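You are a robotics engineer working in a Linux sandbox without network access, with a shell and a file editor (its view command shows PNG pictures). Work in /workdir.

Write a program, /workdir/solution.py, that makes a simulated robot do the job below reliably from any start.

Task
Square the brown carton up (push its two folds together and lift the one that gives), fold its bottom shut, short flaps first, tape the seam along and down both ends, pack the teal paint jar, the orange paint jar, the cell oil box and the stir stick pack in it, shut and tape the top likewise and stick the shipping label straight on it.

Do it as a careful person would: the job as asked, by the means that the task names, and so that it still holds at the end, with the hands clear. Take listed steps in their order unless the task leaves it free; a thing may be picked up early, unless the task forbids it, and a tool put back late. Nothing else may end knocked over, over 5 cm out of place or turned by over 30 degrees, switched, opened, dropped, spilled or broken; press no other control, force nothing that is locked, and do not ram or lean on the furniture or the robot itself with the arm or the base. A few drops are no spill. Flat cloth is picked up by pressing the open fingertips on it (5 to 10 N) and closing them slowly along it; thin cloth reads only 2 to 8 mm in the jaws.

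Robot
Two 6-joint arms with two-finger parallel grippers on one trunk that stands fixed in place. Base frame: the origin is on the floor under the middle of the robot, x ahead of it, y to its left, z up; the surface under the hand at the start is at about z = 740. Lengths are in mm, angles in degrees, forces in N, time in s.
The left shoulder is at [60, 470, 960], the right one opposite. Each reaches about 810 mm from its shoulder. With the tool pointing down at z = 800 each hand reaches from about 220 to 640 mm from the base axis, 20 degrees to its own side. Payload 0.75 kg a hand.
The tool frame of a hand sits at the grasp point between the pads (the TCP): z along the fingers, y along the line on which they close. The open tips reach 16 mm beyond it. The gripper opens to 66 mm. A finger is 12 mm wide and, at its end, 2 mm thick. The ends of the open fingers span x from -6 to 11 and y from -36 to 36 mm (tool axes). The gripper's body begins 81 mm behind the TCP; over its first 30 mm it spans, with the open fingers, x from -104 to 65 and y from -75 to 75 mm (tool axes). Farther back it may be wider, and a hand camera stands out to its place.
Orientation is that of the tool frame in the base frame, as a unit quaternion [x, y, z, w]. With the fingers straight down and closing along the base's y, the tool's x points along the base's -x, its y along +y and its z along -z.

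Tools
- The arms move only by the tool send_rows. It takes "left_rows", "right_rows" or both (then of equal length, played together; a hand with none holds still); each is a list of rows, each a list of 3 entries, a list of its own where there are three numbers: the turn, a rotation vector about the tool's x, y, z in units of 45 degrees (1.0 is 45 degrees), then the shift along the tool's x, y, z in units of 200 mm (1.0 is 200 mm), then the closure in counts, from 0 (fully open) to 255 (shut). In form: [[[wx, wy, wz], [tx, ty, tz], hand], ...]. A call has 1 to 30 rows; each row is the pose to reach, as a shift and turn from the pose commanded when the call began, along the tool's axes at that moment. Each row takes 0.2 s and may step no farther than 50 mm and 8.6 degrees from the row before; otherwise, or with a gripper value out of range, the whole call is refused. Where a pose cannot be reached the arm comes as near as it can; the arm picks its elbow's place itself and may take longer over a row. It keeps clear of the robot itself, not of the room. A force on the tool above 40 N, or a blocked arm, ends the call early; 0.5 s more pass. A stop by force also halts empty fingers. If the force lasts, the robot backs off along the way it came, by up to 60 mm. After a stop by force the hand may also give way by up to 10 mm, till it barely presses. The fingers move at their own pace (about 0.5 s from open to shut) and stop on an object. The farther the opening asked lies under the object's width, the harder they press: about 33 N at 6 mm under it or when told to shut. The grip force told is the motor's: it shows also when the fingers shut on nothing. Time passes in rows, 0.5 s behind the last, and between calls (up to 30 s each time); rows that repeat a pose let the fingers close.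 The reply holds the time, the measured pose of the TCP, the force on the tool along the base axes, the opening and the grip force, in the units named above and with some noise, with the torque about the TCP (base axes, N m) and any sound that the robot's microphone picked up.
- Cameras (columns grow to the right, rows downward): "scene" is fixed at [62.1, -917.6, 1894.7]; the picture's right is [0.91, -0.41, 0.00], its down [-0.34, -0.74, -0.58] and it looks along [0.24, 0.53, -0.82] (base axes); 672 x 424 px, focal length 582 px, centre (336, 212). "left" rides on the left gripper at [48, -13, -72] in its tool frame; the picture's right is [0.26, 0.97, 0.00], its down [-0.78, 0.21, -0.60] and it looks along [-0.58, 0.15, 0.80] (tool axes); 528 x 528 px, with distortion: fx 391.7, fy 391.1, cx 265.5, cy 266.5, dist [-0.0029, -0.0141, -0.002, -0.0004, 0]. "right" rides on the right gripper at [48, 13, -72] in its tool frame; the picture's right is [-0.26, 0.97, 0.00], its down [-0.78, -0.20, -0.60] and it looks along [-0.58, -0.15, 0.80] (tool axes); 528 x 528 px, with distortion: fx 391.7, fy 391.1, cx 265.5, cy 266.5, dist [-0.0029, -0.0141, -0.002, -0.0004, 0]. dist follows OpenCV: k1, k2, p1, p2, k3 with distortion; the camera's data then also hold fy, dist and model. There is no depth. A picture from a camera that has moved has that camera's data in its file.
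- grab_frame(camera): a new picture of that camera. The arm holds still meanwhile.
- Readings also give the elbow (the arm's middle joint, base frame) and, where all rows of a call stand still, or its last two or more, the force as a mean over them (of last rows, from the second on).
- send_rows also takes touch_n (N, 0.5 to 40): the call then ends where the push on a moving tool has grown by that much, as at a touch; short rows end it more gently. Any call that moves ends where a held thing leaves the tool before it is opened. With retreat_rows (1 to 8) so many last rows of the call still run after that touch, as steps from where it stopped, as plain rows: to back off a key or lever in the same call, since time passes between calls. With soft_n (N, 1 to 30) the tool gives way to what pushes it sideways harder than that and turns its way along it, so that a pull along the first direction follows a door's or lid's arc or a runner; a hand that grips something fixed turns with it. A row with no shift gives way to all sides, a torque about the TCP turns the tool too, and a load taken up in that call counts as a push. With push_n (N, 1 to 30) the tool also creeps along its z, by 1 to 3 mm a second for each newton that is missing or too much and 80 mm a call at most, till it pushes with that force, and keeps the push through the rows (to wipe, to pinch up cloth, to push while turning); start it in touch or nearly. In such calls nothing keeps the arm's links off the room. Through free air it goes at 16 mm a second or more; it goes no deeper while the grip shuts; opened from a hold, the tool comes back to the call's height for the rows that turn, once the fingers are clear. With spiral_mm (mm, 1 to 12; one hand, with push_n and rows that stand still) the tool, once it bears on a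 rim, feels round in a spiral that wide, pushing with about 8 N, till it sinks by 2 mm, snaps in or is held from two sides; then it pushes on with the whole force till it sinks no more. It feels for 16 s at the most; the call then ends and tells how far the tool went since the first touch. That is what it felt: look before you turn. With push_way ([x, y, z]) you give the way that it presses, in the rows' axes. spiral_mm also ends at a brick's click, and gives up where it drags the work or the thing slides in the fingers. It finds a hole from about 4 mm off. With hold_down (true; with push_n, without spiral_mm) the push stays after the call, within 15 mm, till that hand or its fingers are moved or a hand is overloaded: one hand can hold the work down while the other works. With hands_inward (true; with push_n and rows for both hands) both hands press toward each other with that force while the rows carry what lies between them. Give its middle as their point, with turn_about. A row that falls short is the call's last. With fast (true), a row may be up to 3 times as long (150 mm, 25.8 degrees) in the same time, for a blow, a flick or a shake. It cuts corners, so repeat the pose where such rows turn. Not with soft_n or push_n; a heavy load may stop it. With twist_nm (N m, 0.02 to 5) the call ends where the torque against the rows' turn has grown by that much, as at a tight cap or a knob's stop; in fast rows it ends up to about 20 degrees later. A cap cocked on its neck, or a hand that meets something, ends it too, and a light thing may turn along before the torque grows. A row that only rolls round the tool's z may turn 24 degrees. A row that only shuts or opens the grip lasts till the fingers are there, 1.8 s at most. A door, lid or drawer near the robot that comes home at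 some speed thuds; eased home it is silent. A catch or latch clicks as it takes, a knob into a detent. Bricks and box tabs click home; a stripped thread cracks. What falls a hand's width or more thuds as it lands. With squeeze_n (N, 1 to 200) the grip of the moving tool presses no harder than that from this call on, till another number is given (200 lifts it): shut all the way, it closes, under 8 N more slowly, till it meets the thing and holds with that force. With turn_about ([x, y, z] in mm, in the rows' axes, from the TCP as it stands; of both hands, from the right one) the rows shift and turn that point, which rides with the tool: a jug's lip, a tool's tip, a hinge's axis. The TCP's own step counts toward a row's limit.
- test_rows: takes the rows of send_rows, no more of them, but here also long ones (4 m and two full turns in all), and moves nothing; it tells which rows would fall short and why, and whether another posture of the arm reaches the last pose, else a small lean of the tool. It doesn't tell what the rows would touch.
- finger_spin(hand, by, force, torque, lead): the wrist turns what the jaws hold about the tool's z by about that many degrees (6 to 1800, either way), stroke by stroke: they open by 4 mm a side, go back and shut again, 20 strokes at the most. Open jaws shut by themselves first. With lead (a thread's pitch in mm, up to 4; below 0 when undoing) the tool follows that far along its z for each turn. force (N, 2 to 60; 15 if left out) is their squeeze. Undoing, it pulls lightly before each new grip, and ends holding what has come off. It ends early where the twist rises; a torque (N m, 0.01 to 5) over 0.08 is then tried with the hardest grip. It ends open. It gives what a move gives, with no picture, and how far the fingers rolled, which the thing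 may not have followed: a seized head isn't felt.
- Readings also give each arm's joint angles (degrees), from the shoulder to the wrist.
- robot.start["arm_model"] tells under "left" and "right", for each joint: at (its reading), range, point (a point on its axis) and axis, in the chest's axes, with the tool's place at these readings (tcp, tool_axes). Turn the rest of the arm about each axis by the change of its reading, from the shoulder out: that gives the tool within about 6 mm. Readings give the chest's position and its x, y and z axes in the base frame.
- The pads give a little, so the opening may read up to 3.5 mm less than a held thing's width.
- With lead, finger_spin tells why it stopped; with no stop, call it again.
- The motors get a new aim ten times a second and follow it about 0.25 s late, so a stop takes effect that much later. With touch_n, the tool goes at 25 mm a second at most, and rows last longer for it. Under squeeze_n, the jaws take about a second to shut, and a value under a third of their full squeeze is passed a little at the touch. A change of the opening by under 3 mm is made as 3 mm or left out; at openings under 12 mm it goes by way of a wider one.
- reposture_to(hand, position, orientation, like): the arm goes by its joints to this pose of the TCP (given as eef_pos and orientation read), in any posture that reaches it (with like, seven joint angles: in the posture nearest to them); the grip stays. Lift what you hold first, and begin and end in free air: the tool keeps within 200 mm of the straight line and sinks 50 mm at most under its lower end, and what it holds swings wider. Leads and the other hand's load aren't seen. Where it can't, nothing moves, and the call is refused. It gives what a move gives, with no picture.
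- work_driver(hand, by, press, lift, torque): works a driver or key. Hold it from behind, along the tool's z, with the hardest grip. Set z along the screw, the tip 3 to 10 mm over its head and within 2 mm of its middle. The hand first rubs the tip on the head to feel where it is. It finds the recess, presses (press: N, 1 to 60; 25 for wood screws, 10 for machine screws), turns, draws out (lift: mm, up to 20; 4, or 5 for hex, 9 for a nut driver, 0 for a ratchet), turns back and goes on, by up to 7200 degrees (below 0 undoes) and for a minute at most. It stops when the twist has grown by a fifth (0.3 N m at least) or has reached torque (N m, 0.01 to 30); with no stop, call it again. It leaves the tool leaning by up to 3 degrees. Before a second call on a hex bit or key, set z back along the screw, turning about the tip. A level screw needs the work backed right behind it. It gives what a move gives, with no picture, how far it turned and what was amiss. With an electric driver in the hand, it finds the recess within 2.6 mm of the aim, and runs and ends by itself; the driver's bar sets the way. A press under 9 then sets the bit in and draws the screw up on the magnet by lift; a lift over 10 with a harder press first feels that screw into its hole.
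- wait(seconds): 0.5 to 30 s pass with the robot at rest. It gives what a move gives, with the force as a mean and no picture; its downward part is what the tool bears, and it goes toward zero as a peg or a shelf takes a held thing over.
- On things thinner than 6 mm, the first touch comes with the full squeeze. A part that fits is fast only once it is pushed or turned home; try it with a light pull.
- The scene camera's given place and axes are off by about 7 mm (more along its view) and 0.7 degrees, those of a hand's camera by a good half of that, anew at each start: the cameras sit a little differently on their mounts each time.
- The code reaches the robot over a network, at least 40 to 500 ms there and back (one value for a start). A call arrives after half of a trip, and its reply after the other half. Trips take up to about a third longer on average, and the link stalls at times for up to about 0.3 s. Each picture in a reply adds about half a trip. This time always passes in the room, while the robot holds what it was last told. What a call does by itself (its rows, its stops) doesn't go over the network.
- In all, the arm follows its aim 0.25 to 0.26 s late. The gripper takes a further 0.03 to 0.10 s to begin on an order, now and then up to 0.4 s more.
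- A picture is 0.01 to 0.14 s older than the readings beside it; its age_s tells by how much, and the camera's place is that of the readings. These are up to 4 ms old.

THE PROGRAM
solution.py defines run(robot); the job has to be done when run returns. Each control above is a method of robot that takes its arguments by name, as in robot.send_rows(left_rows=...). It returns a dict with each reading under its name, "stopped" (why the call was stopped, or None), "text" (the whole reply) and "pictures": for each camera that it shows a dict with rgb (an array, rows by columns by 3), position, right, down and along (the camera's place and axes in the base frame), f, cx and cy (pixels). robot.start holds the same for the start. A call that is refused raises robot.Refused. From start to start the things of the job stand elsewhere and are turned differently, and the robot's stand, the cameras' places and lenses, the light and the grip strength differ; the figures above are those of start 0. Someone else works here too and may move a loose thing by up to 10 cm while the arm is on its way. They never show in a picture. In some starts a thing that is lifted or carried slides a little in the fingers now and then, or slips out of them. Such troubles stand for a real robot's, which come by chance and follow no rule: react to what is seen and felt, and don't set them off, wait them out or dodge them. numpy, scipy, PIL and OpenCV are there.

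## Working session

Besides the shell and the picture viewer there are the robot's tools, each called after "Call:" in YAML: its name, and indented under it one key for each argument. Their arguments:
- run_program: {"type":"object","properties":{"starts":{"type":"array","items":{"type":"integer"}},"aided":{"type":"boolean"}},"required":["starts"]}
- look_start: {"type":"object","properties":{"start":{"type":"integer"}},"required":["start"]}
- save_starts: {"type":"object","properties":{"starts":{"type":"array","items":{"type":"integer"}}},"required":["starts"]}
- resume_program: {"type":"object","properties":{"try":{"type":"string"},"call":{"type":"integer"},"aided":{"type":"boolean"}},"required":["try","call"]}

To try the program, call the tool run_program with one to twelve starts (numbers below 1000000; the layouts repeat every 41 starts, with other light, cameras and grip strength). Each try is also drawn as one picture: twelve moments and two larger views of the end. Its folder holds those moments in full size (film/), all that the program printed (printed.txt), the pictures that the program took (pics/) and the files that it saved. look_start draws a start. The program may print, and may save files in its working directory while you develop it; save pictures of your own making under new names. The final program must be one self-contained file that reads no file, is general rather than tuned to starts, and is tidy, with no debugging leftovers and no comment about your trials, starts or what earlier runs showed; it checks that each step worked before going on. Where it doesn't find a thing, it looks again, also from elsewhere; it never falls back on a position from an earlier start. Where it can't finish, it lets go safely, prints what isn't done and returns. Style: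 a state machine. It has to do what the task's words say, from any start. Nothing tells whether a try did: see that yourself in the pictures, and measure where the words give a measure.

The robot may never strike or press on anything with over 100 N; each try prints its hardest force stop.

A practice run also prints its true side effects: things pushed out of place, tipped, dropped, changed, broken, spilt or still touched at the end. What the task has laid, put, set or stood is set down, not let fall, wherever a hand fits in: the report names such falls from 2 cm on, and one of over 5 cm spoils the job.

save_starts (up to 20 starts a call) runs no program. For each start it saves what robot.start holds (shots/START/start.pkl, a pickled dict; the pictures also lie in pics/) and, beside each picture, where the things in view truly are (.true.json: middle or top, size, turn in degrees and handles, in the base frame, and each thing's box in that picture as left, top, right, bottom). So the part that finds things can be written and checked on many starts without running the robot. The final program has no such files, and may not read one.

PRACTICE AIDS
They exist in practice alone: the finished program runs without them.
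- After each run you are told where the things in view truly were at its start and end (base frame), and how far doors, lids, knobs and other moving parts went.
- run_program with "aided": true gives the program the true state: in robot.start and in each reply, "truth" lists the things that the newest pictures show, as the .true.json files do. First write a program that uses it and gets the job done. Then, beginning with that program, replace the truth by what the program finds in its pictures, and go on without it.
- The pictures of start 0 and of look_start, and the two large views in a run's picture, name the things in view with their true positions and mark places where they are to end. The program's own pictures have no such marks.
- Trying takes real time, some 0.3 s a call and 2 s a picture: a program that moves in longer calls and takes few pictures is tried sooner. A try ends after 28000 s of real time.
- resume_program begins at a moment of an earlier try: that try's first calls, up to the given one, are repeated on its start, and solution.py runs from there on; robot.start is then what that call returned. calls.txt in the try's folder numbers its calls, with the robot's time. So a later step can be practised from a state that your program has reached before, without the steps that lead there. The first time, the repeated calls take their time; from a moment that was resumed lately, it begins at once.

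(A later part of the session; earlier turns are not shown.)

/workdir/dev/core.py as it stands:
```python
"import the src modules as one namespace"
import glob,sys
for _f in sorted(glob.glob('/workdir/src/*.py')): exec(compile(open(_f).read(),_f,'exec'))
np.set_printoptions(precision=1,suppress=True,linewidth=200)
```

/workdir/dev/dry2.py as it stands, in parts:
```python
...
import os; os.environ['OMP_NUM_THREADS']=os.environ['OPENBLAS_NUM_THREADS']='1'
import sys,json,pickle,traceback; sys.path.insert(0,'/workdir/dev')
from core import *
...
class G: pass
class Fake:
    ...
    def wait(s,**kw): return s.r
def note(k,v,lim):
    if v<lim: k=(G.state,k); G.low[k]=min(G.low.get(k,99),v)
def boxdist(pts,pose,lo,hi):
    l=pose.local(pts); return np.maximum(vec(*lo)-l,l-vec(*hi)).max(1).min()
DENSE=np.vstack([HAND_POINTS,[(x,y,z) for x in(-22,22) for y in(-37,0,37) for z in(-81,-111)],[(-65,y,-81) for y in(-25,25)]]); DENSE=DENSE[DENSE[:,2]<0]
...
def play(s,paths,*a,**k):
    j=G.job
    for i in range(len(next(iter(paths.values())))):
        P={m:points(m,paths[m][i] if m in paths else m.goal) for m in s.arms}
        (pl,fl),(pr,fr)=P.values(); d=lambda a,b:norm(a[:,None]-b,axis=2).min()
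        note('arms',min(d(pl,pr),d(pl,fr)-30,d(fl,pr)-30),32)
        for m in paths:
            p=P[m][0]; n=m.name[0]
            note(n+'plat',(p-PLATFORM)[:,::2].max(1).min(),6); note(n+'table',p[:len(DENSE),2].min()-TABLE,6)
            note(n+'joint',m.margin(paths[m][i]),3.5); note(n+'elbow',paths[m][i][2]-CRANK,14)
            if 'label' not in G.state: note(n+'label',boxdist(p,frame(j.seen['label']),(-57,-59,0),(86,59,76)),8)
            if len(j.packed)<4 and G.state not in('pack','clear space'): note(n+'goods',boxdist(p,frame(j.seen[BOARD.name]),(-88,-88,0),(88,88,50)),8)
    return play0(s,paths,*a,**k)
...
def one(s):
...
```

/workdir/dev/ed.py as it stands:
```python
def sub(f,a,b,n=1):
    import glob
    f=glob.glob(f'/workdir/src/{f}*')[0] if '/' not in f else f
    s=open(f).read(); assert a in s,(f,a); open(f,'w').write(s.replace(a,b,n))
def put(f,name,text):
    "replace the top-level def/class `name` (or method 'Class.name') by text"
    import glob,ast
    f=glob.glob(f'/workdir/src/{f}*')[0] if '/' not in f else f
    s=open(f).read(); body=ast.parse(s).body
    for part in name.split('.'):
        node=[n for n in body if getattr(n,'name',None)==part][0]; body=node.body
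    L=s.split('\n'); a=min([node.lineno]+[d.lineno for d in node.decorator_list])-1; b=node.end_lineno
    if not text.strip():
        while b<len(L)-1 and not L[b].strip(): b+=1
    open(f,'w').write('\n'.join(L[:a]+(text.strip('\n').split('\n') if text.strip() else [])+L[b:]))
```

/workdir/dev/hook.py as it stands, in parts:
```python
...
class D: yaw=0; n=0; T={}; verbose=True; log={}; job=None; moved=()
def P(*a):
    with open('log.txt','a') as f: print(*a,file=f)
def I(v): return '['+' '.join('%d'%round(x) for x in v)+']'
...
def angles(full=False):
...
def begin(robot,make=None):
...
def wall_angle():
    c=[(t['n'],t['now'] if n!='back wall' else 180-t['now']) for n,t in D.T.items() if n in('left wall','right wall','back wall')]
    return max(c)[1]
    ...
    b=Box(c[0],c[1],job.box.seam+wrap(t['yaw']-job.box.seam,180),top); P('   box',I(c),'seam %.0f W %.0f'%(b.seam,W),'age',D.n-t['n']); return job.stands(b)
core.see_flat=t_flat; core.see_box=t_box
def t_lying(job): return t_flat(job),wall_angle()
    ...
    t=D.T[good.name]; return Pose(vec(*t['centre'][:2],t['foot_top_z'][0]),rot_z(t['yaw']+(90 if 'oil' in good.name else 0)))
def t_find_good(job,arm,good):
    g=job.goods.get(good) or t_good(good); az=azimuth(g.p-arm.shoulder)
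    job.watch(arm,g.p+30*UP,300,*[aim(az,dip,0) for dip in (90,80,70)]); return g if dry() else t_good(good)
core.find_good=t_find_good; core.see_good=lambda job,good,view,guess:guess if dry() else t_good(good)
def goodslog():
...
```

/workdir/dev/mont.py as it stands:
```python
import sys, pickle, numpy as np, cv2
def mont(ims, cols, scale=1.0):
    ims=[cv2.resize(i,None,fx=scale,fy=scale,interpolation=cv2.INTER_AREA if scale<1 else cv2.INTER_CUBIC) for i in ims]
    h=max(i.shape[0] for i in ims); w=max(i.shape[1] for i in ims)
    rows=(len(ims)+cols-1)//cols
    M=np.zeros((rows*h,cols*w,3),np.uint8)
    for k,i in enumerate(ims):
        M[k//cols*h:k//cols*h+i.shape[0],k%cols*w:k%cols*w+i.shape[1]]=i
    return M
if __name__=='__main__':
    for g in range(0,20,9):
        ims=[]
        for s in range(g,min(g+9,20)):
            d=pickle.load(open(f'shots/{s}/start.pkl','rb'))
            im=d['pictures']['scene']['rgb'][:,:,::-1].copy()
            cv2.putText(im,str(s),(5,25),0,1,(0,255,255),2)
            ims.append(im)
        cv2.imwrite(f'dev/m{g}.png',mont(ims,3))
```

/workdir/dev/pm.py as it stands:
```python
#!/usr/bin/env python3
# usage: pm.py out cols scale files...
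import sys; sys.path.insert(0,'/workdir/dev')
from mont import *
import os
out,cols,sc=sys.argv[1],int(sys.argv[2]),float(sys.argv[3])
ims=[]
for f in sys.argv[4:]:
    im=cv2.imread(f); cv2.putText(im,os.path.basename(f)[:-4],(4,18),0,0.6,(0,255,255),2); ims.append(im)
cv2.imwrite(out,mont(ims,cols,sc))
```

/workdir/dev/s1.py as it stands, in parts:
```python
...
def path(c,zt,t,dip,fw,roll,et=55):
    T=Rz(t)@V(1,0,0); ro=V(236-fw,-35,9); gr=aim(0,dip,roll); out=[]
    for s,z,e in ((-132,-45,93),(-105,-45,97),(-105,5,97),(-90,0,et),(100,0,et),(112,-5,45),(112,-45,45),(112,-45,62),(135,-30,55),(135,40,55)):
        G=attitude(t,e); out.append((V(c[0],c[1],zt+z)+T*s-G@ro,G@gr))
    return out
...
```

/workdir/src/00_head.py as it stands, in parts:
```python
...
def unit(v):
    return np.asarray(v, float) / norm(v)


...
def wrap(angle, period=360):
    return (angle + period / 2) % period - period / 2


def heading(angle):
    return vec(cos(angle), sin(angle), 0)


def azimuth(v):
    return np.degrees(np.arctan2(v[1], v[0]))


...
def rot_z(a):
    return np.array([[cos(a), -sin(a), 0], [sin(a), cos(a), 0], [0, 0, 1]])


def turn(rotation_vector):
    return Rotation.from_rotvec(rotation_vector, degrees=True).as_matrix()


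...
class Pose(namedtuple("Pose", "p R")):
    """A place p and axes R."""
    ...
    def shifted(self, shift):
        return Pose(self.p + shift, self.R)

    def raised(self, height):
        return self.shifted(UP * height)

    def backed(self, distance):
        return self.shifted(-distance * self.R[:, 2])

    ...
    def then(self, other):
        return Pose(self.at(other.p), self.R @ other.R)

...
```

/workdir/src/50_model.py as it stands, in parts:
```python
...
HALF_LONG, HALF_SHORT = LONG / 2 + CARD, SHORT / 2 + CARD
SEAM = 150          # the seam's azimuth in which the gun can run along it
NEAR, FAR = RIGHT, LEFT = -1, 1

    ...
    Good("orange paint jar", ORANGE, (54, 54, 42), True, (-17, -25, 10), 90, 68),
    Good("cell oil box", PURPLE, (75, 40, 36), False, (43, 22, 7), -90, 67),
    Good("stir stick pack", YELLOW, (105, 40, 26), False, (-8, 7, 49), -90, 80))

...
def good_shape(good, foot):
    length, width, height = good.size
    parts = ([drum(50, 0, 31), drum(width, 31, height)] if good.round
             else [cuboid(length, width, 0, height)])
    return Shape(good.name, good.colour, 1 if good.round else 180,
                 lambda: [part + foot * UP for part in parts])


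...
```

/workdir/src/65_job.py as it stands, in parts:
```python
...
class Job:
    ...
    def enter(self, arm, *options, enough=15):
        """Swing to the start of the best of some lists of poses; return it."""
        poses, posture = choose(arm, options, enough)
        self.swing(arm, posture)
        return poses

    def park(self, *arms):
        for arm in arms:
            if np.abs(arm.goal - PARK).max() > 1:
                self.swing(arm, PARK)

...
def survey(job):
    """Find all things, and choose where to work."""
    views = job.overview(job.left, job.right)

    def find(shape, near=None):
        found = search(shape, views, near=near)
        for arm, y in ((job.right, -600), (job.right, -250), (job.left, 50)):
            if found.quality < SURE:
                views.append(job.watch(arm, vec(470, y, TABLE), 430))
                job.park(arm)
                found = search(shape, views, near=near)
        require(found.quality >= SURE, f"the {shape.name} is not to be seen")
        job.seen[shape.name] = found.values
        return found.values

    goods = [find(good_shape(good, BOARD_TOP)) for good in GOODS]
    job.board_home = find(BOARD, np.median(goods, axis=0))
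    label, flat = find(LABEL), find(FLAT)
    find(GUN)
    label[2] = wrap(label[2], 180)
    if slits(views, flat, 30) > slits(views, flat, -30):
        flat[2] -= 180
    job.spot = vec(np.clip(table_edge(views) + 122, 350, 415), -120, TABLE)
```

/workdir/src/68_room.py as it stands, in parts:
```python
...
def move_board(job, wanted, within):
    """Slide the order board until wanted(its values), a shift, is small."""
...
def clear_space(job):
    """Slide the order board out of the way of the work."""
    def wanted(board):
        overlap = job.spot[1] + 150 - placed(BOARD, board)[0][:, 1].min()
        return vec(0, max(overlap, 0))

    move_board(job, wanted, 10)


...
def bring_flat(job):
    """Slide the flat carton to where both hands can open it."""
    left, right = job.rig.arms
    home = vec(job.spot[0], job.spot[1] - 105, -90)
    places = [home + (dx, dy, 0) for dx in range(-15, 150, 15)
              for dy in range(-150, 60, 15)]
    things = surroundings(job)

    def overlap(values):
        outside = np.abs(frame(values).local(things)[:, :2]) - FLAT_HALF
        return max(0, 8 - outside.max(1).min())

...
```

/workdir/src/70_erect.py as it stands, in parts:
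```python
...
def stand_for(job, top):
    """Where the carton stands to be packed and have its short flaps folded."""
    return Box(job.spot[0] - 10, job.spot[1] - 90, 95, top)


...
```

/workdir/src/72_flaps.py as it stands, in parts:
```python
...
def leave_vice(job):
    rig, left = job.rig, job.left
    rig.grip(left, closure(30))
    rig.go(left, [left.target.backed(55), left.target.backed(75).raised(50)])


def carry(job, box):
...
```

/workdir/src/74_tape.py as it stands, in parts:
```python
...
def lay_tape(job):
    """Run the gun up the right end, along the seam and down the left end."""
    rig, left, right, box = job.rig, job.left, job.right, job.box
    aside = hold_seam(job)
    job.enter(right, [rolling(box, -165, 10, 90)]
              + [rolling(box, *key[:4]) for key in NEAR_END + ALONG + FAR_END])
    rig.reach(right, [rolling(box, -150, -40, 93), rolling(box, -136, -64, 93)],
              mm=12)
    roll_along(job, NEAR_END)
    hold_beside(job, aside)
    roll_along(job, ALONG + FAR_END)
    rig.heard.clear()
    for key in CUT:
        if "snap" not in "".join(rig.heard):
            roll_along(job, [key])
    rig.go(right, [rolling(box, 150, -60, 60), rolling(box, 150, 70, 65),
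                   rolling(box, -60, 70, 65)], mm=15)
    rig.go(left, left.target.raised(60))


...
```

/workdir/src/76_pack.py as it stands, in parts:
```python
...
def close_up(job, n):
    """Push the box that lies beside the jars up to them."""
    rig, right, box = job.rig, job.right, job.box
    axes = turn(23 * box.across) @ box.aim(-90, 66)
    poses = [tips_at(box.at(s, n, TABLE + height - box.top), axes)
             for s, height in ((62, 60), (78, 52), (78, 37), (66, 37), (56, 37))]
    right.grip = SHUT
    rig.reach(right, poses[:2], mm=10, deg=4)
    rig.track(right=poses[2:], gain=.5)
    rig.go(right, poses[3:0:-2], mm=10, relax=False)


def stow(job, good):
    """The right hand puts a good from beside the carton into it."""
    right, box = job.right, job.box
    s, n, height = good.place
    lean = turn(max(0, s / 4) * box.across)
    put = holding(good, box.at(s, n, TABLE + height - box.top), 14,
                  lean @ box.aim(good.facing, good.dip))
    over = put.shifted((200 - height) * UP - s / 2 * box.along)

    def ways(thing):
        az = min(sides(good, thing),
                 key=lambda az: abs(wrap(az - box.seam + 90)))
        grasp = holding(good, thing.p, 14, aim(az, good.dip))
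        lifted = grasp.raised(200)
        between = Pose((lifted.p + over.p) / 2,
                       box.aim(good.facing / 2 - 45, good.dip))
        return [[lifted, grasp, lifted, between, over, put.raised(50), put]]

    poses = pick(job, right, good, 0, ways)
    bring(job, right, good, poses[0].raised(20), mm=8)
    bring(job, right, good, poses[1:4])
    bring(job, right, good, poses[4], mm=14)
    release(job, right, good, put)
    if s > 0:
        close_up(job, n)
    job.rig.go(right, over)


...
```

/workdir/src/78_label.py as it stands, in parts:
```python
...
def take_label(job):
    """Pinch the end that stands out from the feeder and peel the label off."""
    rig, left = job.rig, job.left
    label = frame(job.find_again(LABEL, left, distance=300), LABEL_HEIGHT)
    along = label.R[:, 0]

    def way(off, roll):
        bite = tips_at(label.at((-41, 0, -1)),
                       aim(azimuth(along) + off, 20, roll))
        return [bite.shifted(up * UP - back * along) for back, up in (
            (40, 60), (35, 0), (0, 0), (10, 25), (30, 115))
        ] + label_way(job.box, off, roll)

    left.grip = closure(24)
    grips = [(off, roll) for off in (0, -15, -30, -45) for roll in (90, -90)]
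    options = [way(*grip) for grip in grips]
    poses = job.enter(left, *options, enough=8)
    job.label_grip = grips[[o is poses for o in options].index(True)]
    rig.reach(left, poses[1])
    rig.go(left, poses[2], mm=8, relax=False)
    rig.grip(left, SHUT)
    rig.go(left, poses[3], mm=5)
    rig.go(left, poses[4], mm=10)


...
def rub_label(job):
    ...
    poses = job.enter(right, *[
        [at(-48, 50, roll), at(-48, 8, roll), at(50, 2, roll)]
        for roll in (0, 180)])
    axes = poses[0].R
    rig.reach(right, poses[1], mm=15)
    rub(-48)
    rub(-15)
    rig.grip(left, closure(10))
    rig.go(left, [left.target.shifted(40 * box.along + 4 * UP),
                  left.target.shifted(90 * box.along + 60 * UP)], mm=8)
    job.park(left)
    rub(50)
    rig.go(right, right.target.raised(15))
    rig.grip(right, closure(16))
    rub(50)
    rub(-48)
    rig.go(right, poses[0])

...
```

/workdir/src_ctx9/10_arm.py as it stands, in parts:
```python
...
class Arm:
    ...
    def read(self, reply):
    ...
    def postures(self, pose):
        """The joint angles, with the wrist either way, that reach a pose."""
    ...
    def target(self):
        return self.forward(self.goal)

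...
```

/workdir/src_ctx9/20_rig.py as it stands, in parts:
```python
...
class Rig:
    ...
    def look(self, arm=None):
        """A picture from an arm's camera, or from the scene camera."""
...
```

```bash
cd /workdir && python3 - <<'E'
import sys; sys.path.insert(0,'/workdir/dev')
from ed import *
put('65','Job.watch','''
    def watch(self, arm, point, distance):
        """Take a picture with the point a little above the fingertips."""
        def facing(farther, dip):
            axes = aim(azimuth(point - arm.shoulder), dip)
            camera = Pose(np.zeros(3), axes).then(arm.mount)
            sight = camera.R @ unit((0, -.22, 1))
            return [Pose(point - (distance + farther) * sight - camera.p, axes)]

        arm.grip = OPEN
        self.enter(arm, *[facing(farther, dip) for farther in (0, -50, 80, 160)
                          for dip in (95, 85, 75)])
        return self.rig.look(arm)
''')
E
python3 dev/dry2.py -u "square up" 2>/dev/null | cut -c1-230 | sed 's/  */ /g' | grep -E 'FAIL|='; time python3 dev/dry2.py 7 0 30 24 28 2>&1 | cut -c1-500
```

```text
0 x357 c16 p8 FAIL bring carton: Trouble("out of the left arm's reach") [('68', 115), ('65', 78), ('dr', 52)]
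2 x350 c16 p8 FAIL bring carton: Trouble("out of the left arm's reach") [('68', 115), ('65', 78), ('dr', 52)]
3 x350 c16 p8 FAIL bring carton: Trouble("out of the left arm's reach") [('68', 115), ('65', 78), ('dr', 52)]
4 x396 c16 p8 FAIL bring carton: Trouble("out of the left arm's reach") [('68', 115), ('65', 78), ('dr', 52)]
5 x351 c16 p8 FAIL bring carton: Trouble("out of the left arm's reach") [('68', 115), ('65', 78), ('dr', 52)]
9 x357 c16 p8 FAIL bring carton: Trouble("out of the left arm's reach") [('68', 115), ('65', 78), ('dr', 52)]
12 x354 c16 p8 FAIL bring carton: Trouble("out of the left arm's reach") [('68', 115), ('65', 78), ('dr', 52)]
13 x350 c16 p8 FAIL bring carton: Trouble("out of the left arm's reach") [('68', 115), ('65', 78), ('dr', 52)]
17 x350 c16 p8 FAIL bring carton: Trouble("out of the left arm's reach") [('68', 115), ('65', 78), ('dr', 52)]
18 x402 c16 p8 FAIL bring carton: Trouble("out of the left arm's reach") [('68', 115), ('65', 78), ('dr', 52)]
19 x351 c16 p8 FAIL bring carton: Trouble("out of the left arm's reach") [('68', 115), ('65', 78), ('dr', 52)]
20 x411 c16 p8 FAIL bring carton: Trouble("out of the left arm's reach") [('68', 115), ('65', 78), ('dr', 52)]
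22 x381 c7 p6 FAIL bring carton: Trouble("out of the left arm's reach") [('68', 115), ('65', 78), ('dr', 52)]
23 x354 c16 p8 FAIL bring carton: Trouble("out of the left arm's reach") [('68', 115), ('65', 78), ('dr', 52)]
24 x357 c16 p8 FAIL bring carton: Trouble("out of the left arm's reach") [('68', 115), ('65', 78), ('dr', 52)]
25 x378 c16 p8 FAIL bring carton: Trouble("out of the left arm's reach") [('68', 115), ('65', 78), ('dr', 52)]
26 x360 c16 p8 FAIL bring carton: Trouble("out of the left arm's reach") [('68', 115), ('65', 78), ('dr', 52)]
27 x357 c16 p8 FAIL bring carton: Trouble("out of the left arm's reach") [('68', 115), ('65', 78), ('dr', 52)]
30 x415 c16 p8 FAIL bring carton: Trouble("out of the left arm's reach") [('68', 115), ('65', 78), ('dr', 52)]
31 x369 c16 p8 FAIL bring carton: Trouble("out of the left arm's reach") [('68', 115), ('65', 78), ('dr', 52)]
33 x357 c16 p8 FAIL bring carton: Trouble("out of the left arm's reach") [('68', 115), ('65', 78), ('dr', 52)]
34 x369 c16 p8 FAIL bring carton: Trouble("out of the left arm's reach") [('68', 115), ('65', 78), ('dr', 52)]
37 x369 c7 p6 FAIL bring carton: Trouble("out of the left arm's reach") [('68', 115), ('65', 78), ('dr', 52)]
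38 x402 c16 p8 FAIL bring carton: Trouble("out of the left arm's reach") [('68', 115), ('65', 78), ('dr', 52)]
39 x363 c7 p6 FAIL bring carton: Trouble("out of the left arm's reach") [('68', 115), ('65', 78), ('dr', 52)]
7 x350 c72 p17 squup:lgoods=5 FAIL fold bottom short flaps: Trouble("out of the left arm's reach") [('72', 80), ('65', 97), ('dr', 52)]
0 x357 c16 p8  FAIL bring carton: Trouble("out of the left arm's reach") [('68', 115), ('65', 78), ('dr', 52)]
30 x415 c16 p8  FAIL bring carton: Trouble("out of the left arm's reach") [('68', 115), ('65', 78), ('dr', 52)]
24 x357 c16 p8  FAIL bring carton: Trouble("out of the left arm's reach") [('68', 115), ('65', 78), ('dr', 52)]
28 x351 c82 p20 squup:lgoods=5 FAIL fold bottom short flaps: Trouble("out of the left arm's reach") [('72', 80), ('65', 97), ('dr', 52)]
real	0m1.877s
user	0m2.576s
sys	0m0.070s
```

```bash
cd /workdir && cat > /tmp/r.py <<'E'
import sys; sys.path.insert(0,'/workdir/dev')
from dry2 import *
j=Job(Fake()); arm=j.left
for point in(vec(366,-337,746),vec(340,-210,870)):
  for d in(380,430,520):
    o=[]
    for dip in(100,90,80,70):
        axes=aim(azimuth(point-arm.shoulder),dip); camera=Pose(np.zeros(3),axes).then(arm.mount); sight=camera.R@unit((0,-.22,1)); p=Pose(point-d*sight-camera.p,axes)
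        w=p.at((0,0,-200))-arm.shoulder; o.append((dip,round(np.degrees(np.arcsin(-sight[2]))),round(norm(w[:2])),round(w[2]),len(arm.postures(p))))
    print(d,o)
print(camera.p,sight,point-arm.shoulder)
E
python3 /tmp/r.py
```

```text
380 [(100, 75, 845, 271, 0), (90, 66, 761, 261, 0), (80, 56, 680, 235, 0), (70, 46, 605, 197, 0)]
430 [(100, 75, 834, 319, 0), (90, 66, 741, 306, 0), (80, 56, 653, 277, 0), (70, 46, 571, 233, 0)]
520 [(100, 75, 813, 407, 0), (90, 66, 706, 388, 0), (80, 56, 604, 352, 0), (70, 46, 510, 298, 1)]
380 [(100, 75, 717, 395, 0), (90, 66, 633, 385, 0), (80, 56, 553, 359, 0), (70, 46, 478, 321, 1)]
430 [(100, 75, 706, 443, 0), (90, 66, 614, 430, 0), (80, 56, 526, 401, 0), (70, 46, 444, 357, 1)]
520 [(100, 75, 686, 531, 0), (90, 66, 579, 512, 0), (80, 56, 477, 476, 0), (70, 46, 383, 422, 1)]
[-38.3  59.4  51.5] [ 0.4 -0.6 -0.7] [ 280. -680.  -90.]
```

```bash
cd /workdir && python3 - <<'E'
import sys; sys.path.insert(0,'/workdir/dev')
from ed import *
put('65','Job.watch','''
    def watch(self, arm, point, distance):
        """Take a picture with the point a little above the fingertips."""
        def facing(dip):
            axes = aim(azimuth(point - arm.shoulder), dip)
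            camera = Pose(np.zeros(3), axes).then(arm.mount)
            sight = camera.R @ unit((0, -.22, 1))
            return [Pose(point - distance * sight - camera.p, axes)]

        arm.grip = OPEN
        self.enter(arm, *map(facing, (80, 70, 60, 50, 90)))
        return self.rig.look(arm)
''')
E
time python3 dev/dry2.py 2>/dev/null | cut -c1-330 | sed 's/  */ /g' > /tmp/o; head -3 /tmp/o; grep -c FAIL /tmp/o; grep -o 'x[0-9]* .*FAIL.*' /tmp/o | sed 's/ c[0-9].*FAIL//' | sort | uniq | head -20
```

```text
0 x357 c356 p66 squup:lgoods=5 folbotsho:arms=16 folbotlon:arms=25 tapbot:arms=24 turove:lgoods=-4 FAIL pack: Trouble('the right arm cannot follow its path') [('76', 181), ('76', 172), ('76', 144)]
1 x350 c347 p63 folbotsho:arms=16 folbotlon:arms=25 tapbot:arms=24 turove:lgoods=-9 FAIL pack: Trouble('the right arm cannot follow its path') [('76', 181), ('76', 172), ('76', 144)]
2 x350 c357 p66 squup:lgoods=5 folbotsho:arms=16 folbotlon:arms=25 tapbot:arms=24 turove:lgoods=6 FAIL pack: Trouble('the right arm cannot follow its path') [('76', 181), ('76', 172), ('76', 144)]
34
x350 pack: Trouble('the right arm cannot follow its path') [('76', 181), ('76', 172), ('76', 144)]
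x351 pack: Trouble('the right arm cannot follow its path') [('76', 181), ('76', 172), ('76', 144)]
x354 pack: Trouble('the right arm cannot follow its path') [('76', 181), ('76', 172), ('76', 144)]
x357 pack: Trouble('the right arm cannot follow its path') [('76', 181), ('76', 172), ('76', 144)]
x360 pack: Trouble('the right arm cannot follow its path') [('76', 181), ('76', 172), ('76', 144)]
x369 pack: Trouble("out of the left arm's reach") [('76', 180), ('76', 127), ('76', 88)]
x396 turn over: Trouble("out of the right arm's reach") [('76', 56), ('65', 28), ('25', 50)]
x402 turn over: Trouble("out of the right arm's reach") [('76', 56), ('65', 28), ('25', 50)]
x411 turn over: Trouble("out of the right arm's reach") [('76', 56), ('65', 28), ('25', 50)]
x415 turn over: Trouble("out of the right arm's reach") [('76', 56), ('65', 28), ('25', 50)]
real	1m34.834s
user	3m4.299s
sys	0m0.113s
```

```bash
cd /workdir && python3 - <<'E'
import sys; sys.path.insert(0,'/workdir/dev')
from ed import *
f='/workdir/dev/dry2.py'
sub(f,"    if v<lim: k=(G.state,k); G.low[k]=min(G.low.get(k,99),v)","""    if v<lim:
        fr=[x for x in traceback.extract_stack() if '/src/7' in x.filename or '/src/68' in x.filename]
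        k=(f'{fr[-1].name[:9]}{fr[-1].lineno}' if fr else G.state,k); G.low[k]=min(G.low.get(k,99),v)""")
sub(f,"""f"{''.join(w[:3] for w in a.split()[:3])}:{b}={v:.0f}\"""",'f"{a}:{b}={v:.0f}"')
E
grep -v FAIL /tmp/o | cut -c1-20 | tr '\n' ' '; python3 dev/dry2.py 25 40 | cut -c1-900; sed -n 140,146p src/76_pack.py;  cat > /tmp/r.py <<'E'
import sys; sys.path.insert(0,'/workdir/dev')
from dry2 import *
import dry2
dry2.UNTIL=None
def why(arm,poses):
    m=Arm.margin; Arm.margin=lambda s,q:0
    qs=[(arm.postures(p) or [np.zeros(6)])[0] for p in poses]; Arm.margin=m
    for k in range(6): print(arm.name[0],'q%d'%(k+1),np.rint(np.array(qs)[:,k]).astype(int))
c0=core.choose
def ch(arm,options,e=15):
    try: return c0(arm,options,e)
    except Trouble: why(arm,options[0]); raise
core.choose=ch
p0=Rig.plan
def pl(s,l,r,*a):
    try: return p0(s,l,r,*a)
    except Trouble:
        for arm,w in zip(s.arms,(l,r)):
            if w: why(arm,[arm.target]+([w] if isinstance(w,Pose) else w))
        raise
Rig.plan=pl
for s in sys.argv[1:]: print(one(int(s)).split('FAIL')[-1])
E
cp /tmp/r.py dev/why.py; python3 dev/why.py 1 30
```

```text
15 x366 c551 p96 squ 22 x381 c562 p100 sq 25 x378 c589 p104 sq 35 x369 c542 p94 squ 37 x369 c552 p97 squ 39 x363 c552 p97 squ 40 x369 c579 p101 sq 25 x378 c589 p104 gives46:lgoods=5 gives49:lgoods=5 press39:lgoods=5 push_left21:arms=24 push_left22:arms=25 push_left23:arms=24 push_left24:arms=24 fold_shor92:arms=25 crease68:arms=18 crease69:arms=17 crease72:arms=16 take_flap109:arms=31 fold_long157:arms=25 fold_long158:arms=28 roll_alon71:arms=24 lay_tape120:arms=28 squeeze48:lgoods=3 turn_over62:lgoods=-2 turn_over63:lgoods=-5 rub_label66:lplat=-7 
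40 x369 c579 p101 gives46:lgoods=5 gives49:lgoods=5 press39:lgoods=5 push_left21:arms=24 push_left22:arms=25 push_left23:arms=24 push_left24:arms=24 fold_shor92:arms=25 crease68:arms=18 crease69:arms=17 crease72:arms=16 take_flap109:arms=31 fold_long157:arms=25 fold_long158:arms=28 roll_alon71:arms=24 lay_tape120:arms=28 squeeze48:lgoods=2 turn_over62:lgoods=-2 turn_over63:lgoods=-5 rub_label66:lplat=-5 
    poses = [tips_at(box.at(s, n, TABLE + height - box.top), axes)
             for s, height in ((62, 60), (78, 52), (78, 37), (66, 37), (56, 37))]
    right.grip = SHUT
    rig.reach(right, poses[:2], mm=10, deg=4)
    rig.track(right=poses[2:], gain=.5)
    rig.go(right, poses[3:0:-2], mm=10, relax=False)

r q1 [50 48]
r q2 [23 22]
r q3 [125 126]
r q4 [-103 -141]
r q5 [2 2]
r q6 [ 152 -171]
 pack: Trouble('the right arm cannot follow its path') [('76', 181), ('76', 172), ('76', 144)]
r q1 [  0   0  24   0  14   2  -2 -10  -9  -9  -9  -9 -10 -10]
r q2 [ 0  0 67  0 31 15 20 39 38 38 38 38 44 46]
r q3 [  0   0  16   0  81 114 115 113 113 113 113 113 111 110]
r q4 [ 0  0 22  0 25 41 51 72 77 77 77 77 72 72]
r q5 [  0   0 111   0  78  61  64  87  97  97  97  97  86  86]
r q6 [  0   0 -31   0 -26 -27 -39 -63 -62  -2  58 118 114 113]
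 turn over: Trouble("out of the right arm's reach") [('76', 56), ('65', 28), ('wh', 11)]
```

```bash
cd /workdir && python3 - <<'E'
import sys; sys.path.insert(0,'/workdir/dev')
from ed import *
sub('50','(43, 22, 7), -90, 67','(43, -22, 7), 90, 67')
sub('76','box.aim(-90, 66)','box.aim(90, 66)')
sub('70','job.spot[1] - 90, 95','job.spot[1] - 100, 95')
sub('68','job.spot[1] + 150','job.spot[1] + 155')
sub('50','SEAM = 150','SEAM = 140')
sub('78','for off in (0, -15, -30, -45)','for off in (-20, -35, -5, 10)')
sub('78','''    rig.go(left, [left.target.shifted(40 * box.along + 4 * UP),
                  left.target.shifted(90 * box.along + 60 * UP)], mm=8)''','''    rig.go(left, [left.target.backed(30), left.target.backed(45).raised(60)], mm=8)''')
f='/workdir/dev/dry2.py'
sub(f,",32)",",14)"); sub(f,"(88,88,50)),8)","(88,88,50)),4)")
E
python3 dev/dry2.py 1 24 30 31 34 4 | cut -c1-600
```

```text
1 x350 c346 p63 carry128:arms=9 carry129:arms=9 carry130:arms=13 turn_over63:lgoods=2 FAIL pack: Trouble('the right arm cannot follow its path') [('76', 181), ('76', 172), ('76', 143)]
24 x357 c366 p69 carry128:arms=9 carry129:arms=9 carry130:arms=13 FAIL pack: Trouble('the right arm cannot follow its path') [('76', 181), ('76', 172), ('76', 143)]
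30 x415 c366 p69 lay_tape122:lelbow=5 tape132:lelbow=6 turn_over63:lgoods=4 bring100:llabel=-14 FAIL pack: Trouble('the right arm cannot follow its path') [('76', 181), ('76', 172), ('76', 143)]
31 x369 c290 p53 carry128:arms=9 carry129:arms=9 carry130:arms=13 FAIL pack: Trouble("out of the left arm's reach") [('76', 180), ('76', 127), ('76', 88)]
34 x369 c300 p56 carry128:arms=9 carry129:arms=9 carry130:arms=13 turn_over63:lgoods=2 FAIL pack: Trouble("out of the left arm's reach") [('76', 180), ('76', 127), ('76', 88)]
4 x396 c355 p66  FAIL pack: Trouble('the right arm cannot follow its path') [('76', 181), ('76', 172), ('76', 143)]
```

```bash
cd /workdir && python3 - <<'E'
import sys; sys.path.insert(0,'/workdir/dev')
from ed import *
sub('72','left.target.backed(75).raised(50)])\n','left.target.backed(75).raised(50)])\n    job.park(left)\n')
E
python3 dev/why.py 1 31
```

```text
r q1 [38 35 37]
r q2 [30 31 33]
r q3 [101 103 101]
r q4 [23 35 36]
r q5 [66 63 62]
r q6 [-162 -176 -175]
 pack: Trouble('the right arm cannot follow its path') [('76', 181), ('76', 172), ('76', 143)]
l q1 [ 0  0  0 63 63]
l q2 [ 0  0  0 46 51]
l q3 [ 0  0  0 61 63]
l q4 [  0   0   0 -10 -11]
l q5 [ 0  0  0 70 62]
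l q6 [ 0  0  0 71 73]
 pack: Trouble("out of the left arm's reach") [('76', 180), ('76', 127), ('76', 88)]
```

```bash
cd /workdir && python3 - <<'E'
import sys; sys.path.insert(0,'/workdir/dev')
from ed import *
sub('50','(43, -22, 7), 90, 67','(-43, 22, 7), -90, 67'); sub('50','(-17, ','(17, ',2); sub('50','(-8, 7, 49)','(8, 7, 49)')
sub('76','turn(23 * box.across) @ box.aim(90, 66)','turn(-23 * box.across) @ box.aim(-90, 66)')
sub('76','box.at(s, n, TABLE + height - box.top), axes)\n             for s, height','box.at(-s, n, TABLE + height - box.top), axes)\n             for s, height')
sub('76','turn(max(0, s / 4)','turn(min(0, s / 4)'); sub('76','if s > 0:','if s < 0:')
sub('68','''    move_board(job, wanted, 10)
''','''    before = job.seen[BOARD.name]
    move_board(job, wanted, 10)
    for good in GOODS:
        job.seen[good.name] += job.seen[BOARD.name] - before
''')
E
python3 dev/dry2.py 1 24 30 31 34 4 | cut -c1-600
```

```text
1 x350 c570 p98 turn_over63:lgoods=2 rub_label66:lplat=-0 
24 x357 c590 p104 lay_tape111:rlabel=1 
30 x415 c590 p104 lay_tape122:lelbow=5 tape132:lelbow=6 turn_over63:lgoods=4 bring100:llabel=-5 
31 x369 c581 p101  
34 x369 c591 p104 turn_over63:lgoods=2 
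4 x396 c579 p101 rub_label66:lplat=-1 
```

```bash
cd /workdir && python3 - <<'E'
import sys; sys.path.insert(0,'/workdir/dev')
from ed import *
sub('78','[left.target.backed(30), left.target.backed(45).raised(60)], mm=8)','[left.target.backed(22).raised(3),\n                  left.target.backed(30).raised(60)], mm=8)')
sub('74','rig.go(left, left.target.raised(60))','rig.go(left, left.target.backed(70))')
sub('70','job.spot[1] - 100, 95','STAND_Y, 95')
sub('68','job.spot[1] + 155','STAND_Y + 260'); sub('68','job.spot[1] - 105','STAND_Y - 5')
sub('50','NEAR, FAR = RIGHT','STAND_Y = -220      # as far right as the left hand can work\nNEAR, FAR = RIGHT')
sub('65','350, 415), -120, TABLE)','350, 415),\n                   np.clip(label[1], -140, -120), TABLE)')
import re
s=open('dev/hook.py').read()
for n in('t_flat','t_box','t_lying','t_gun','t_find_good','t_label','t_good'): put('/workdir/dev/hook.py',n,'')
s=open('dev/hook.py').read(); s='\n'.join(l for l in s.split('\n') if not l.startswith(('core.see_','core.find_good')))
s+='''
def true_values(shape,v):
    n=shape.name; T=D.T
    try:
        if n in('flat carton','opened carton'):
            t=T['inside']; return [*(vec(*t['top'])+rot_z(t['yaw'])@vec(75,44.5,0))[:2],t['yaw'],wall_angle()][:len(v)]
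        if n=='carton':
            t=T['inside']; W=wall_angle(); u=heading(t['yaw']); bot=D.job.box.top>TABLE+150; nn=np.cross(UP,u)*(1 if bot else -1)
            c=vec(*t['top'])+75*cos(W)*u+75*(sin(W)-1)*nn
            return [*c[:2],t['yaw']]
        t=T[{'label':'shipping label','tape gun':'red tape gun'}.get(n,n)]
        return [*(t['handles'][0] if 'gun' in n else t['centre'])[:2],t['yaw']+90*('oil' in n or 'label' in n)]
    except Exception: return None
def versus(shape,v):
    t=true_values(shape,v)
    if t is None: return ''
    d=vec(*v[:len(t)])-t; d[2]=wrap(d[2],shape.period); d[:2]-=getattr(D.job,'dshift',0); return 'd'+I(d)
fit0=core.fit
def fit1(*a,**k): r=fit0(*a,**k); D.q.append(r.quality); return r
core.fit=fit1; D.q=[]
def wrapj(name):
    f=getattr(Job,name)
    def g(j,shape,*a,**k):
        D.q=[]; r=None
        try: r=f(j,shape,*a,**k); return r
        finally: P(f'  {name[:3]} #{D.n}',shape.name[:6],'q'+','.join('%d'%(100*q) for q in D.q),*(() if r is None else (I(r),versus(shape,r),angles(True).split(' in')[0] if shape.name=='carton' and name=='locate' else '')))
    setattr(Job,name,g)
wrapj('locate'); wrapj('confirm')
adj0=core.adjust
def adj1(v):
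    r=adj0(v); lv=np.arange(-8,7.1,.25); z=r[3][:,2]-TABLE
    P('  cal agree %.2f sd %.2f'%(r[2],r[1][[0,3,4,12,15,16]].max()),'table %.1f'%lv[np.exp(-((z[:,None]-lv)/1.5)**2).sum(0).argmax()]); return r
core.adjust=adj1
def steps(job,first,last=None):
    s=first
    while s:
        job.state=s; P(f'== {s} #{D.n}'); STATES[s].action(job)
        if s=='survey' and D.T:
            sh=[FLAT,BOARD,LABEL]+[good_shape(g,8) for g in GOODS]; job.dshift=np.mean([job.seen[x.name][:2]-true_values(x,[0]*3)[:2] for x in sh],0); P('  shift',I(job.dshift),'spot',I(job.spot))
        if s==last: break
        s=STATES[s].then
    job.rig.wait(); P('END',D.n)
'''
open('dev/hook.py','w').write(s)
E
cat > dev/exp.py <<'E'
from hook import *
def run(robot):
    j=begin(robot); D.top=True; steps(j,'calibrate')
E
cat > dev/s.sh <<'E'
#!/bin/bash
# brief log of the runs given (default: last batch)
cd /workdir/runs; R=${1:-$(ls | tail -1 | cut -d_ -f1)}
for d in $(ls -d ${R}* ); do echo "## $d"; grep -v '^#' $d/log.txt | grep -v "heard.*rip" | grep -E "${G:-.}" | tail -${N:-200} | cut -c1-${W:-170}; done
E
chmod +x dev/s.sh; python3 -c "
import sys; sys.path.insert(0,'dev'); import exp"
```

```text
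(no output)
```

Call:
run_program:
  starts: [0,46]
  aided: true

```text
start 0: the program ran to its end; ended at 292 s after 137 calls; force stops 0; side effects: order board was pushed out of place; picture: runs/103_start0/film.png
truly, at the start (base frame, mm): teal paint jar middle [441.0, 78.0, 769.0], turned -94.0 degrees; brown carton inside top [313.0, -268.0, 818.0], turned -83.0 degrees; orange paint jar middle [434.0, -21.0, 769.0], turned -94.0 degrees; cell oil box middle [343.0, 101.0, 766.0], turned -94.0 degrees; stir stick pack middle [335.0, -2.0, 761.0], turned -94.0 degrees; shipping label middle [558.0, -1.0, 815.0], turned -111.0 degrees; order board middle [382.0, 33.0, 744.0], turned -94.0 degrees; brown carton back wall middle [376.0, -412.0, 751.0], turned to 178.0 degrees (shut 90.0, open 0.0); brown carton left wall middle [354.0, -233.0, 748.0], turned to 2.0 degrees (shut 90.0, open 0.0); brown carton back top flap middle [464.0, -401.0, 751.0], turned to 0.0 degrees (shut 90.0, open 0.0); brown carton back bottom flap middle [288.0, -423.0, 751.0], turned to 0.0 degrees (shut 90.0, open 0.0); brown carton front top flap middle [446.0, -252.0, 742.0], turned to 0.0 degrees (shut 90.0, open 0.0); brown carton front bottom flap middle [269.0, -274.0, 742.0], turned to 0.0 degrees (shut 90.0, open 0.0); brown carton left top flap middle [438.0, -223.0, 748.0], turned to 0.0 degrees (shut 90.0, open 0.0); brown carton left bottom flap middle [269.0, -243.0, 748.0], turned to 0.0 degrees (shut 90.0, open 0.0); label feeder middle [583.0, -10.0, 777.0], turned -111.0 degrees
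truly, at the end (base frame, mm): teal paint jar middle [446.0, 177.0, 769.0], turned -115.0 degrees; brown carton inside top [313.0, -268.0, 818.0], turned -83.0 degrees; orange paint jar middle [404.0, 86.0, 769.0], turned -115.0 degrees; cell oil box middle [356.0, 253.0, 766.0], turned -103.0 degrees; stir stick pack middle [319.0, 139.0, 761.0], turned -114.0 degrees; shipping label middle [558.0, -1.0, 815.0], turned -111.0 degrees; order board middle [376.0, 158.0, 744.0], turned -115.0 degrees; brown carton back wall middle [376.0, -412.0, 751.0], turned to 178.0 degrees (shut 90.0, open 0.0); brown carton back bottom flap middle [288.0, -423.0, 751.0], turned to 0.0 degrees (shut 90.0, open 0.0); brown carton back top flap middle [464.0, -401.0, 751.0], turned to 0.0 degrees (shut 90.0, open 0.0); red tape gun middle [464.0, -672.0, 777.0], turned -6.0 degrees; brown carton front bottom flap middle [269.0, -274.0, 742.0], turned to 0.0 degrees (shut 90.0, open 0.0); brown carton left wall middle [354.0, -233.0, 748.0], turned to 2.0 degrees (shut 90.0, open 0.0); brown carton front top flap middle [446.0, -252.0, 742.0], turned to 0.0 degrees (shut 90.0, open 0.0); brown carton left bottom flap middle [269.0, -243.0, 748.0], turned to 0.0 degrees (shut 90.0, open 0.0)
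truly, parts that move: brown carton back wall turns from 90 (shut) to 0 (open) degrees: 178 at the start, 178 to 178 on the way, 178 at the end; brown carton left wall turns from 90 (shut) to 0 (open) degrees: 2 at the start, 2 to 2 on the way, 2 at the end; brown carton back top flap turns from 90 (shut) to 0 (open) degrees: 0 at the start, 0 to 0 on the way, 0 at the end; brown carton back bottom flap turns from 90 (shut) to 0 (open) degrees: 0 at the start, 0 to 0 on the way, 0 at the end; brown carton front top flap turns from 90 (shut) to 0 (open) degrees: 0 at the start, 0 to 0 on the way, 0 at the end; brown carton front bottom flap turns from 90 (shut) to 0 (open) degrees: 0 at the start, 0 to 0 on the way, 0 at the end; brown carton left top flap turns from 90 (shut) to 0 (open) degrees: 0 at the start, 0 to 0 on the way, 0 at the end; brown carton left bottom flap turns from 90 (shut) to 0 (open) degrees: 0 at the start, 0 to 0 on the way, 0 at the end

start 46: the program ran to its end; ended at 310 s after 137 calls; force stops 0; side effects: order board was pushed out of place; picture: runs/103_start46/film.png
truly, at the start (base frame, mm): brown carton middle [457.0, -317.0, 742.0], turned -59.0 degrees; teal paint jar middle [445.0, 121.0, 769.0], turned -96.0 degrees; brown carton inside top [419.0, -340.0, 818.0], turned -59.0 degrees; orange paint jar middle [434.0, 21.0, 769.0], turned -96.0 degrees; cell oil box middle [347.0, 146.0, 766.0], turned -96.0 degrees; stir stick pack middle [336.0, 44.0, 761.0], turned -96.0 degrees; shipping label middle [564.0, -69.0, 815.0], turned -80.0 degrees; order board middle [385.0, 77.0, 744.0], turned -96.0 degrees; brown carton left bottom flap middle [369.0, -335.0, 748.0], turned to 0.0 degrees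 (shut 90.0, open 0.0); brown carton front bottom flap middle [381.0, -362.0, 742.0], turned to 0.0 degrees (shut 90.0, open 0.0); brown carton left wall middle [441.0, -291.0, 748.0], turned to 2.0 degrees (shut 90.0, open 0.0); rumpled yellow t-shirt middle [607.0, 133.0, 776.0], its own corners (two of the hem, then the upper outer ends) [[607.0, 213.0, 742.0], [618.0, 140.0, 742.0], [515.0, 86.0, 741.0], [690.0, 188.0, 741.0]], the middle of its top edge [594.0, 51.0, 745.0], 19% lying open; label feeder middle [589.0, -65.0, 777.0], turned -80.0 degrees; brown carton left top flap middle [514.0, -247.0, 748.0], turned to 0.0 degrees (shut 90.0, open 0.0); brown carton front top flap middle [533.0, -271.0, 742.0], turned to 0.0 degrees (shut 90.0, open 0.0); brown carton back bottom flap middle [458.0, -491.0, 751.0], turned to 0.0 degrees (shut 90.0, open 0.0)
truly, at the end (base frame, mm): teal paint jar middle [452.0, 184.0, 769.0], turned -103.0 degrees; brown carton inside top [419.0, -340.0, 818.0], turned -59.0 degrees; orange paint jar middle [430.0, 87.0, 769.0], turned -103.0 degrees; cell oil box middle [355.0, 224.0, 766.0], turned -102.0 degrees; stir stick pack middle [336.0, 120.0, 761.0], turned -102.0 degrees; shipping label middle [564.0, -69.0, 815.0], turned -80.0 degrees; order board middle [387.0, 147.0, 744.0], turned -103.0 degrees; brown carton back bottom flap middle [458.0, -491.0, 751.0], turned to 0.0 degrees (shut 90.0, open 0.0); brown carton front bottom flap middle [381.0, -362.0, 742.0], turned to 0.0 degrees (shut 90.0, open 0.0); brown carton right bottom flap middle [477.0, -515.0, 744.0], turned to -0.0 degrees (shut 90.0, open 0.0); brown carton left bottom flap middle [369.0, -335.0, 748.0], turned to 0.0 degrees (shut 90.0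, open 0.0); brown carton back wall middle [534.0, -445.0, 751.0], turned to 178.0 degrees (shut 90.0, open 0.0); brown carton left wall middle [441.0, -291.0, 748.0], turned to 2.0 degrees (shut 90.0, open 0.0)
truly, parts that move: brown carton left bottom flap turns from 90 (shut) to 0 (open) degrees: 0 at the start, 0 to 0 on the way, 0 at the end; brown carton front bottom flap turns from 90 (shut) to 0 (open) degrees: 0 at the start, 0 to 0 on the way, 0 at the end; brown carton left wall turns from 90 (shut) to 0 (open) degrees: 2 at the start, 2 to 2 on the way, 2 at the end; brown carton left top flap turns from 90 (shut) to 0 (open) degrees: 0 at the start, 0 to 0 on the way, 0 at the end; brown carton front top flap turns from 90 (shut) to 0 (open) degrees: 0 at the start, 0 to 0 on the way, 0 at the end; brown carton back bottom flap turns from 90 (shut) to 0 (open) degrees: 0 at the start, 0 to 0 on the way, 0 at the end; brown carton right bottom flap turns from 90 (shut) to 0 (open) degrees: -0 at the start, -0 to -0 on the way, -0 at the end; brown carton back wall turns from 90 (shut) to 0 (open) degrees: 178 at the start, 178 to 178 on the way, 178 at the end
```

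```bash
cd /workdir; dev/s.sh
```

```text
## 103_start0
== calibrate #0
  cal agree 0.84 sd 0.02 table -1.0
== survey #69
  shift [2 0] spot [357 -120 740]
== clear space #82
  loc #93 order  q0,44,29,0 [384 94 80] d[3 1 1] 
  loc #104 order  q42,42,28,0 [381 119 74] d[2 -3 0] 
  loc #115 order  q44,44,27,27 [381 136 71] d[3 -3 1] 
  loc #126 order  q49,49,30,15 [379 153 65] d[2 -3 0] 
  loc #137 order  q49,49,31,15 [380 155 65] d[2 -3 0] 
FAILED 137 Trouble('the order board does not follow the fingers') [('exp.py', 3), ('68_room.py', 70), ('68_room.py', 60)]
## 103_start46
== calibrate #0
  cal agree 0.85 sd 0.02 table -1.0
== survey #69
  shift [5 -1] spot [360 -120 740]
== clear space #82
  loc #93 order  q53,53,32,45 [394 127 78] d[4 2 -1] 
  loc #104 order  q47,47,31,0 [395 138 78] d[5 3 0] 
  loc #115 order  q44,44,32,44 [396 142 77] d[5 3 -1] 
  loc #126 order  q46,46,46,29 [396 140 77] d[3 -2 -1] 
  loc #137 order  q45,45,45,28 [396 144 77] d[4 -2 0] 
FAILED 137 Trouble('the order board does not follow the fingers') [('exp.py', 3), ('68_room.py', 70), ('68_room.py', 60)]
```

```bash
cd /workdir && grep -A26 "clear space" runs/103_start0/log.txt | cut -c1-90; ls runs/103_start0/L09* runs/103_start0/L13*; python3 dev/pm.py /tmp/m.png 2 0.7 runs/103_start0/L092_left.png runs/103_start0/L136_left.png
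```

```text
== clear space #82
#83 l [388 34 850] e[1 0 2] F[-8 10 0] g0 W2
#84 l [388 33 762] e[0 -1 2] F[2 -1 2] g0 W2
#85 l [385 36 748] e[-2 2 0] F[-3 2 12] g0 W2
#86 l [385 36 747] e[-2 2 -1] F[0 -3 12] g0 W2
#87 l [387 149 747] e[-1 4 -1] F[5 -9 -1] g0 W2
#88 l [387 149 747] e[0 5 -1] F[3 -2 -1] g0 W2
#89 l [388 146 848] e[1 1 0] F[0 0 -6] g0 W2
#90 l [375 470 1112] e[0 0 -2] F[7 0 3] g0 W2
#91 l [242 244 1021] e[1 0 -1] F[0 0 4] g66 W2
  loc #93 order  q0,44,29,0 [384 94 80] d[3 1 1] 
#94 l [382 94 848] e[-2 0 0] F[-7 7 0] g0 W2
#95 l [383 94 762] e[-1 0 2] F[0 -2 3] g0 W2
#96 l [380 97 747] e[-3 3 -1] F[-5 6 10] g0 W2
#97 l [381 97 747] e[-3 3 -1] F[-3 1 15] g0 W2
#98 l [384 157 747] e[0 4 -1] F[6 -8 0] g0 W2
#99 l [384 157 747] e[0 4 -1] F[4 -3 0] g0 W2
#100 l [385 154 848] e[2 1 0] F[0 -1 -5] g0 W2
#101 l [373 468 1113] e[-1 -2 -1] F[6 -1 4] g0 W2
#102 l [237 252 1020] e[0 2 -2] F[3 -3 3] g66 W2
  loc #104 order  q42,42,28,0 [381 119 74] d[2 -3 0] 
#105 l [380 119 848] e[-1 0 0] F[-6 7 1] g0 W2
#106 l [381 118 761] e[0 0 1] F[0 -1 3] g0 W2
#107 l [379 120 747] e[-2 1 -1] F[0 0 11] g0 W2
#108 l [379 120 747] e[-2 1 -1] F[2 -4 12] g0 W2
#109 l [381 163 747] e[0 2 -1] F[4 -8 0] g0 W2
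#110 l [382 163 747] e[1 3 -1] F[8 -6 -2] g0 W2
runs/103_start0/L092_left.pkl
runs/103_start0/L092_left.png
runs/103_start0/L093_scene.pkl
runs/103_start0/L093_scene.png
runs/103_start0/L136_left.pkl
runs/103_start0/L136_left.png
runs/103_start0/L137_scene.pkl
runs/103_start0/L137_scene.png
```

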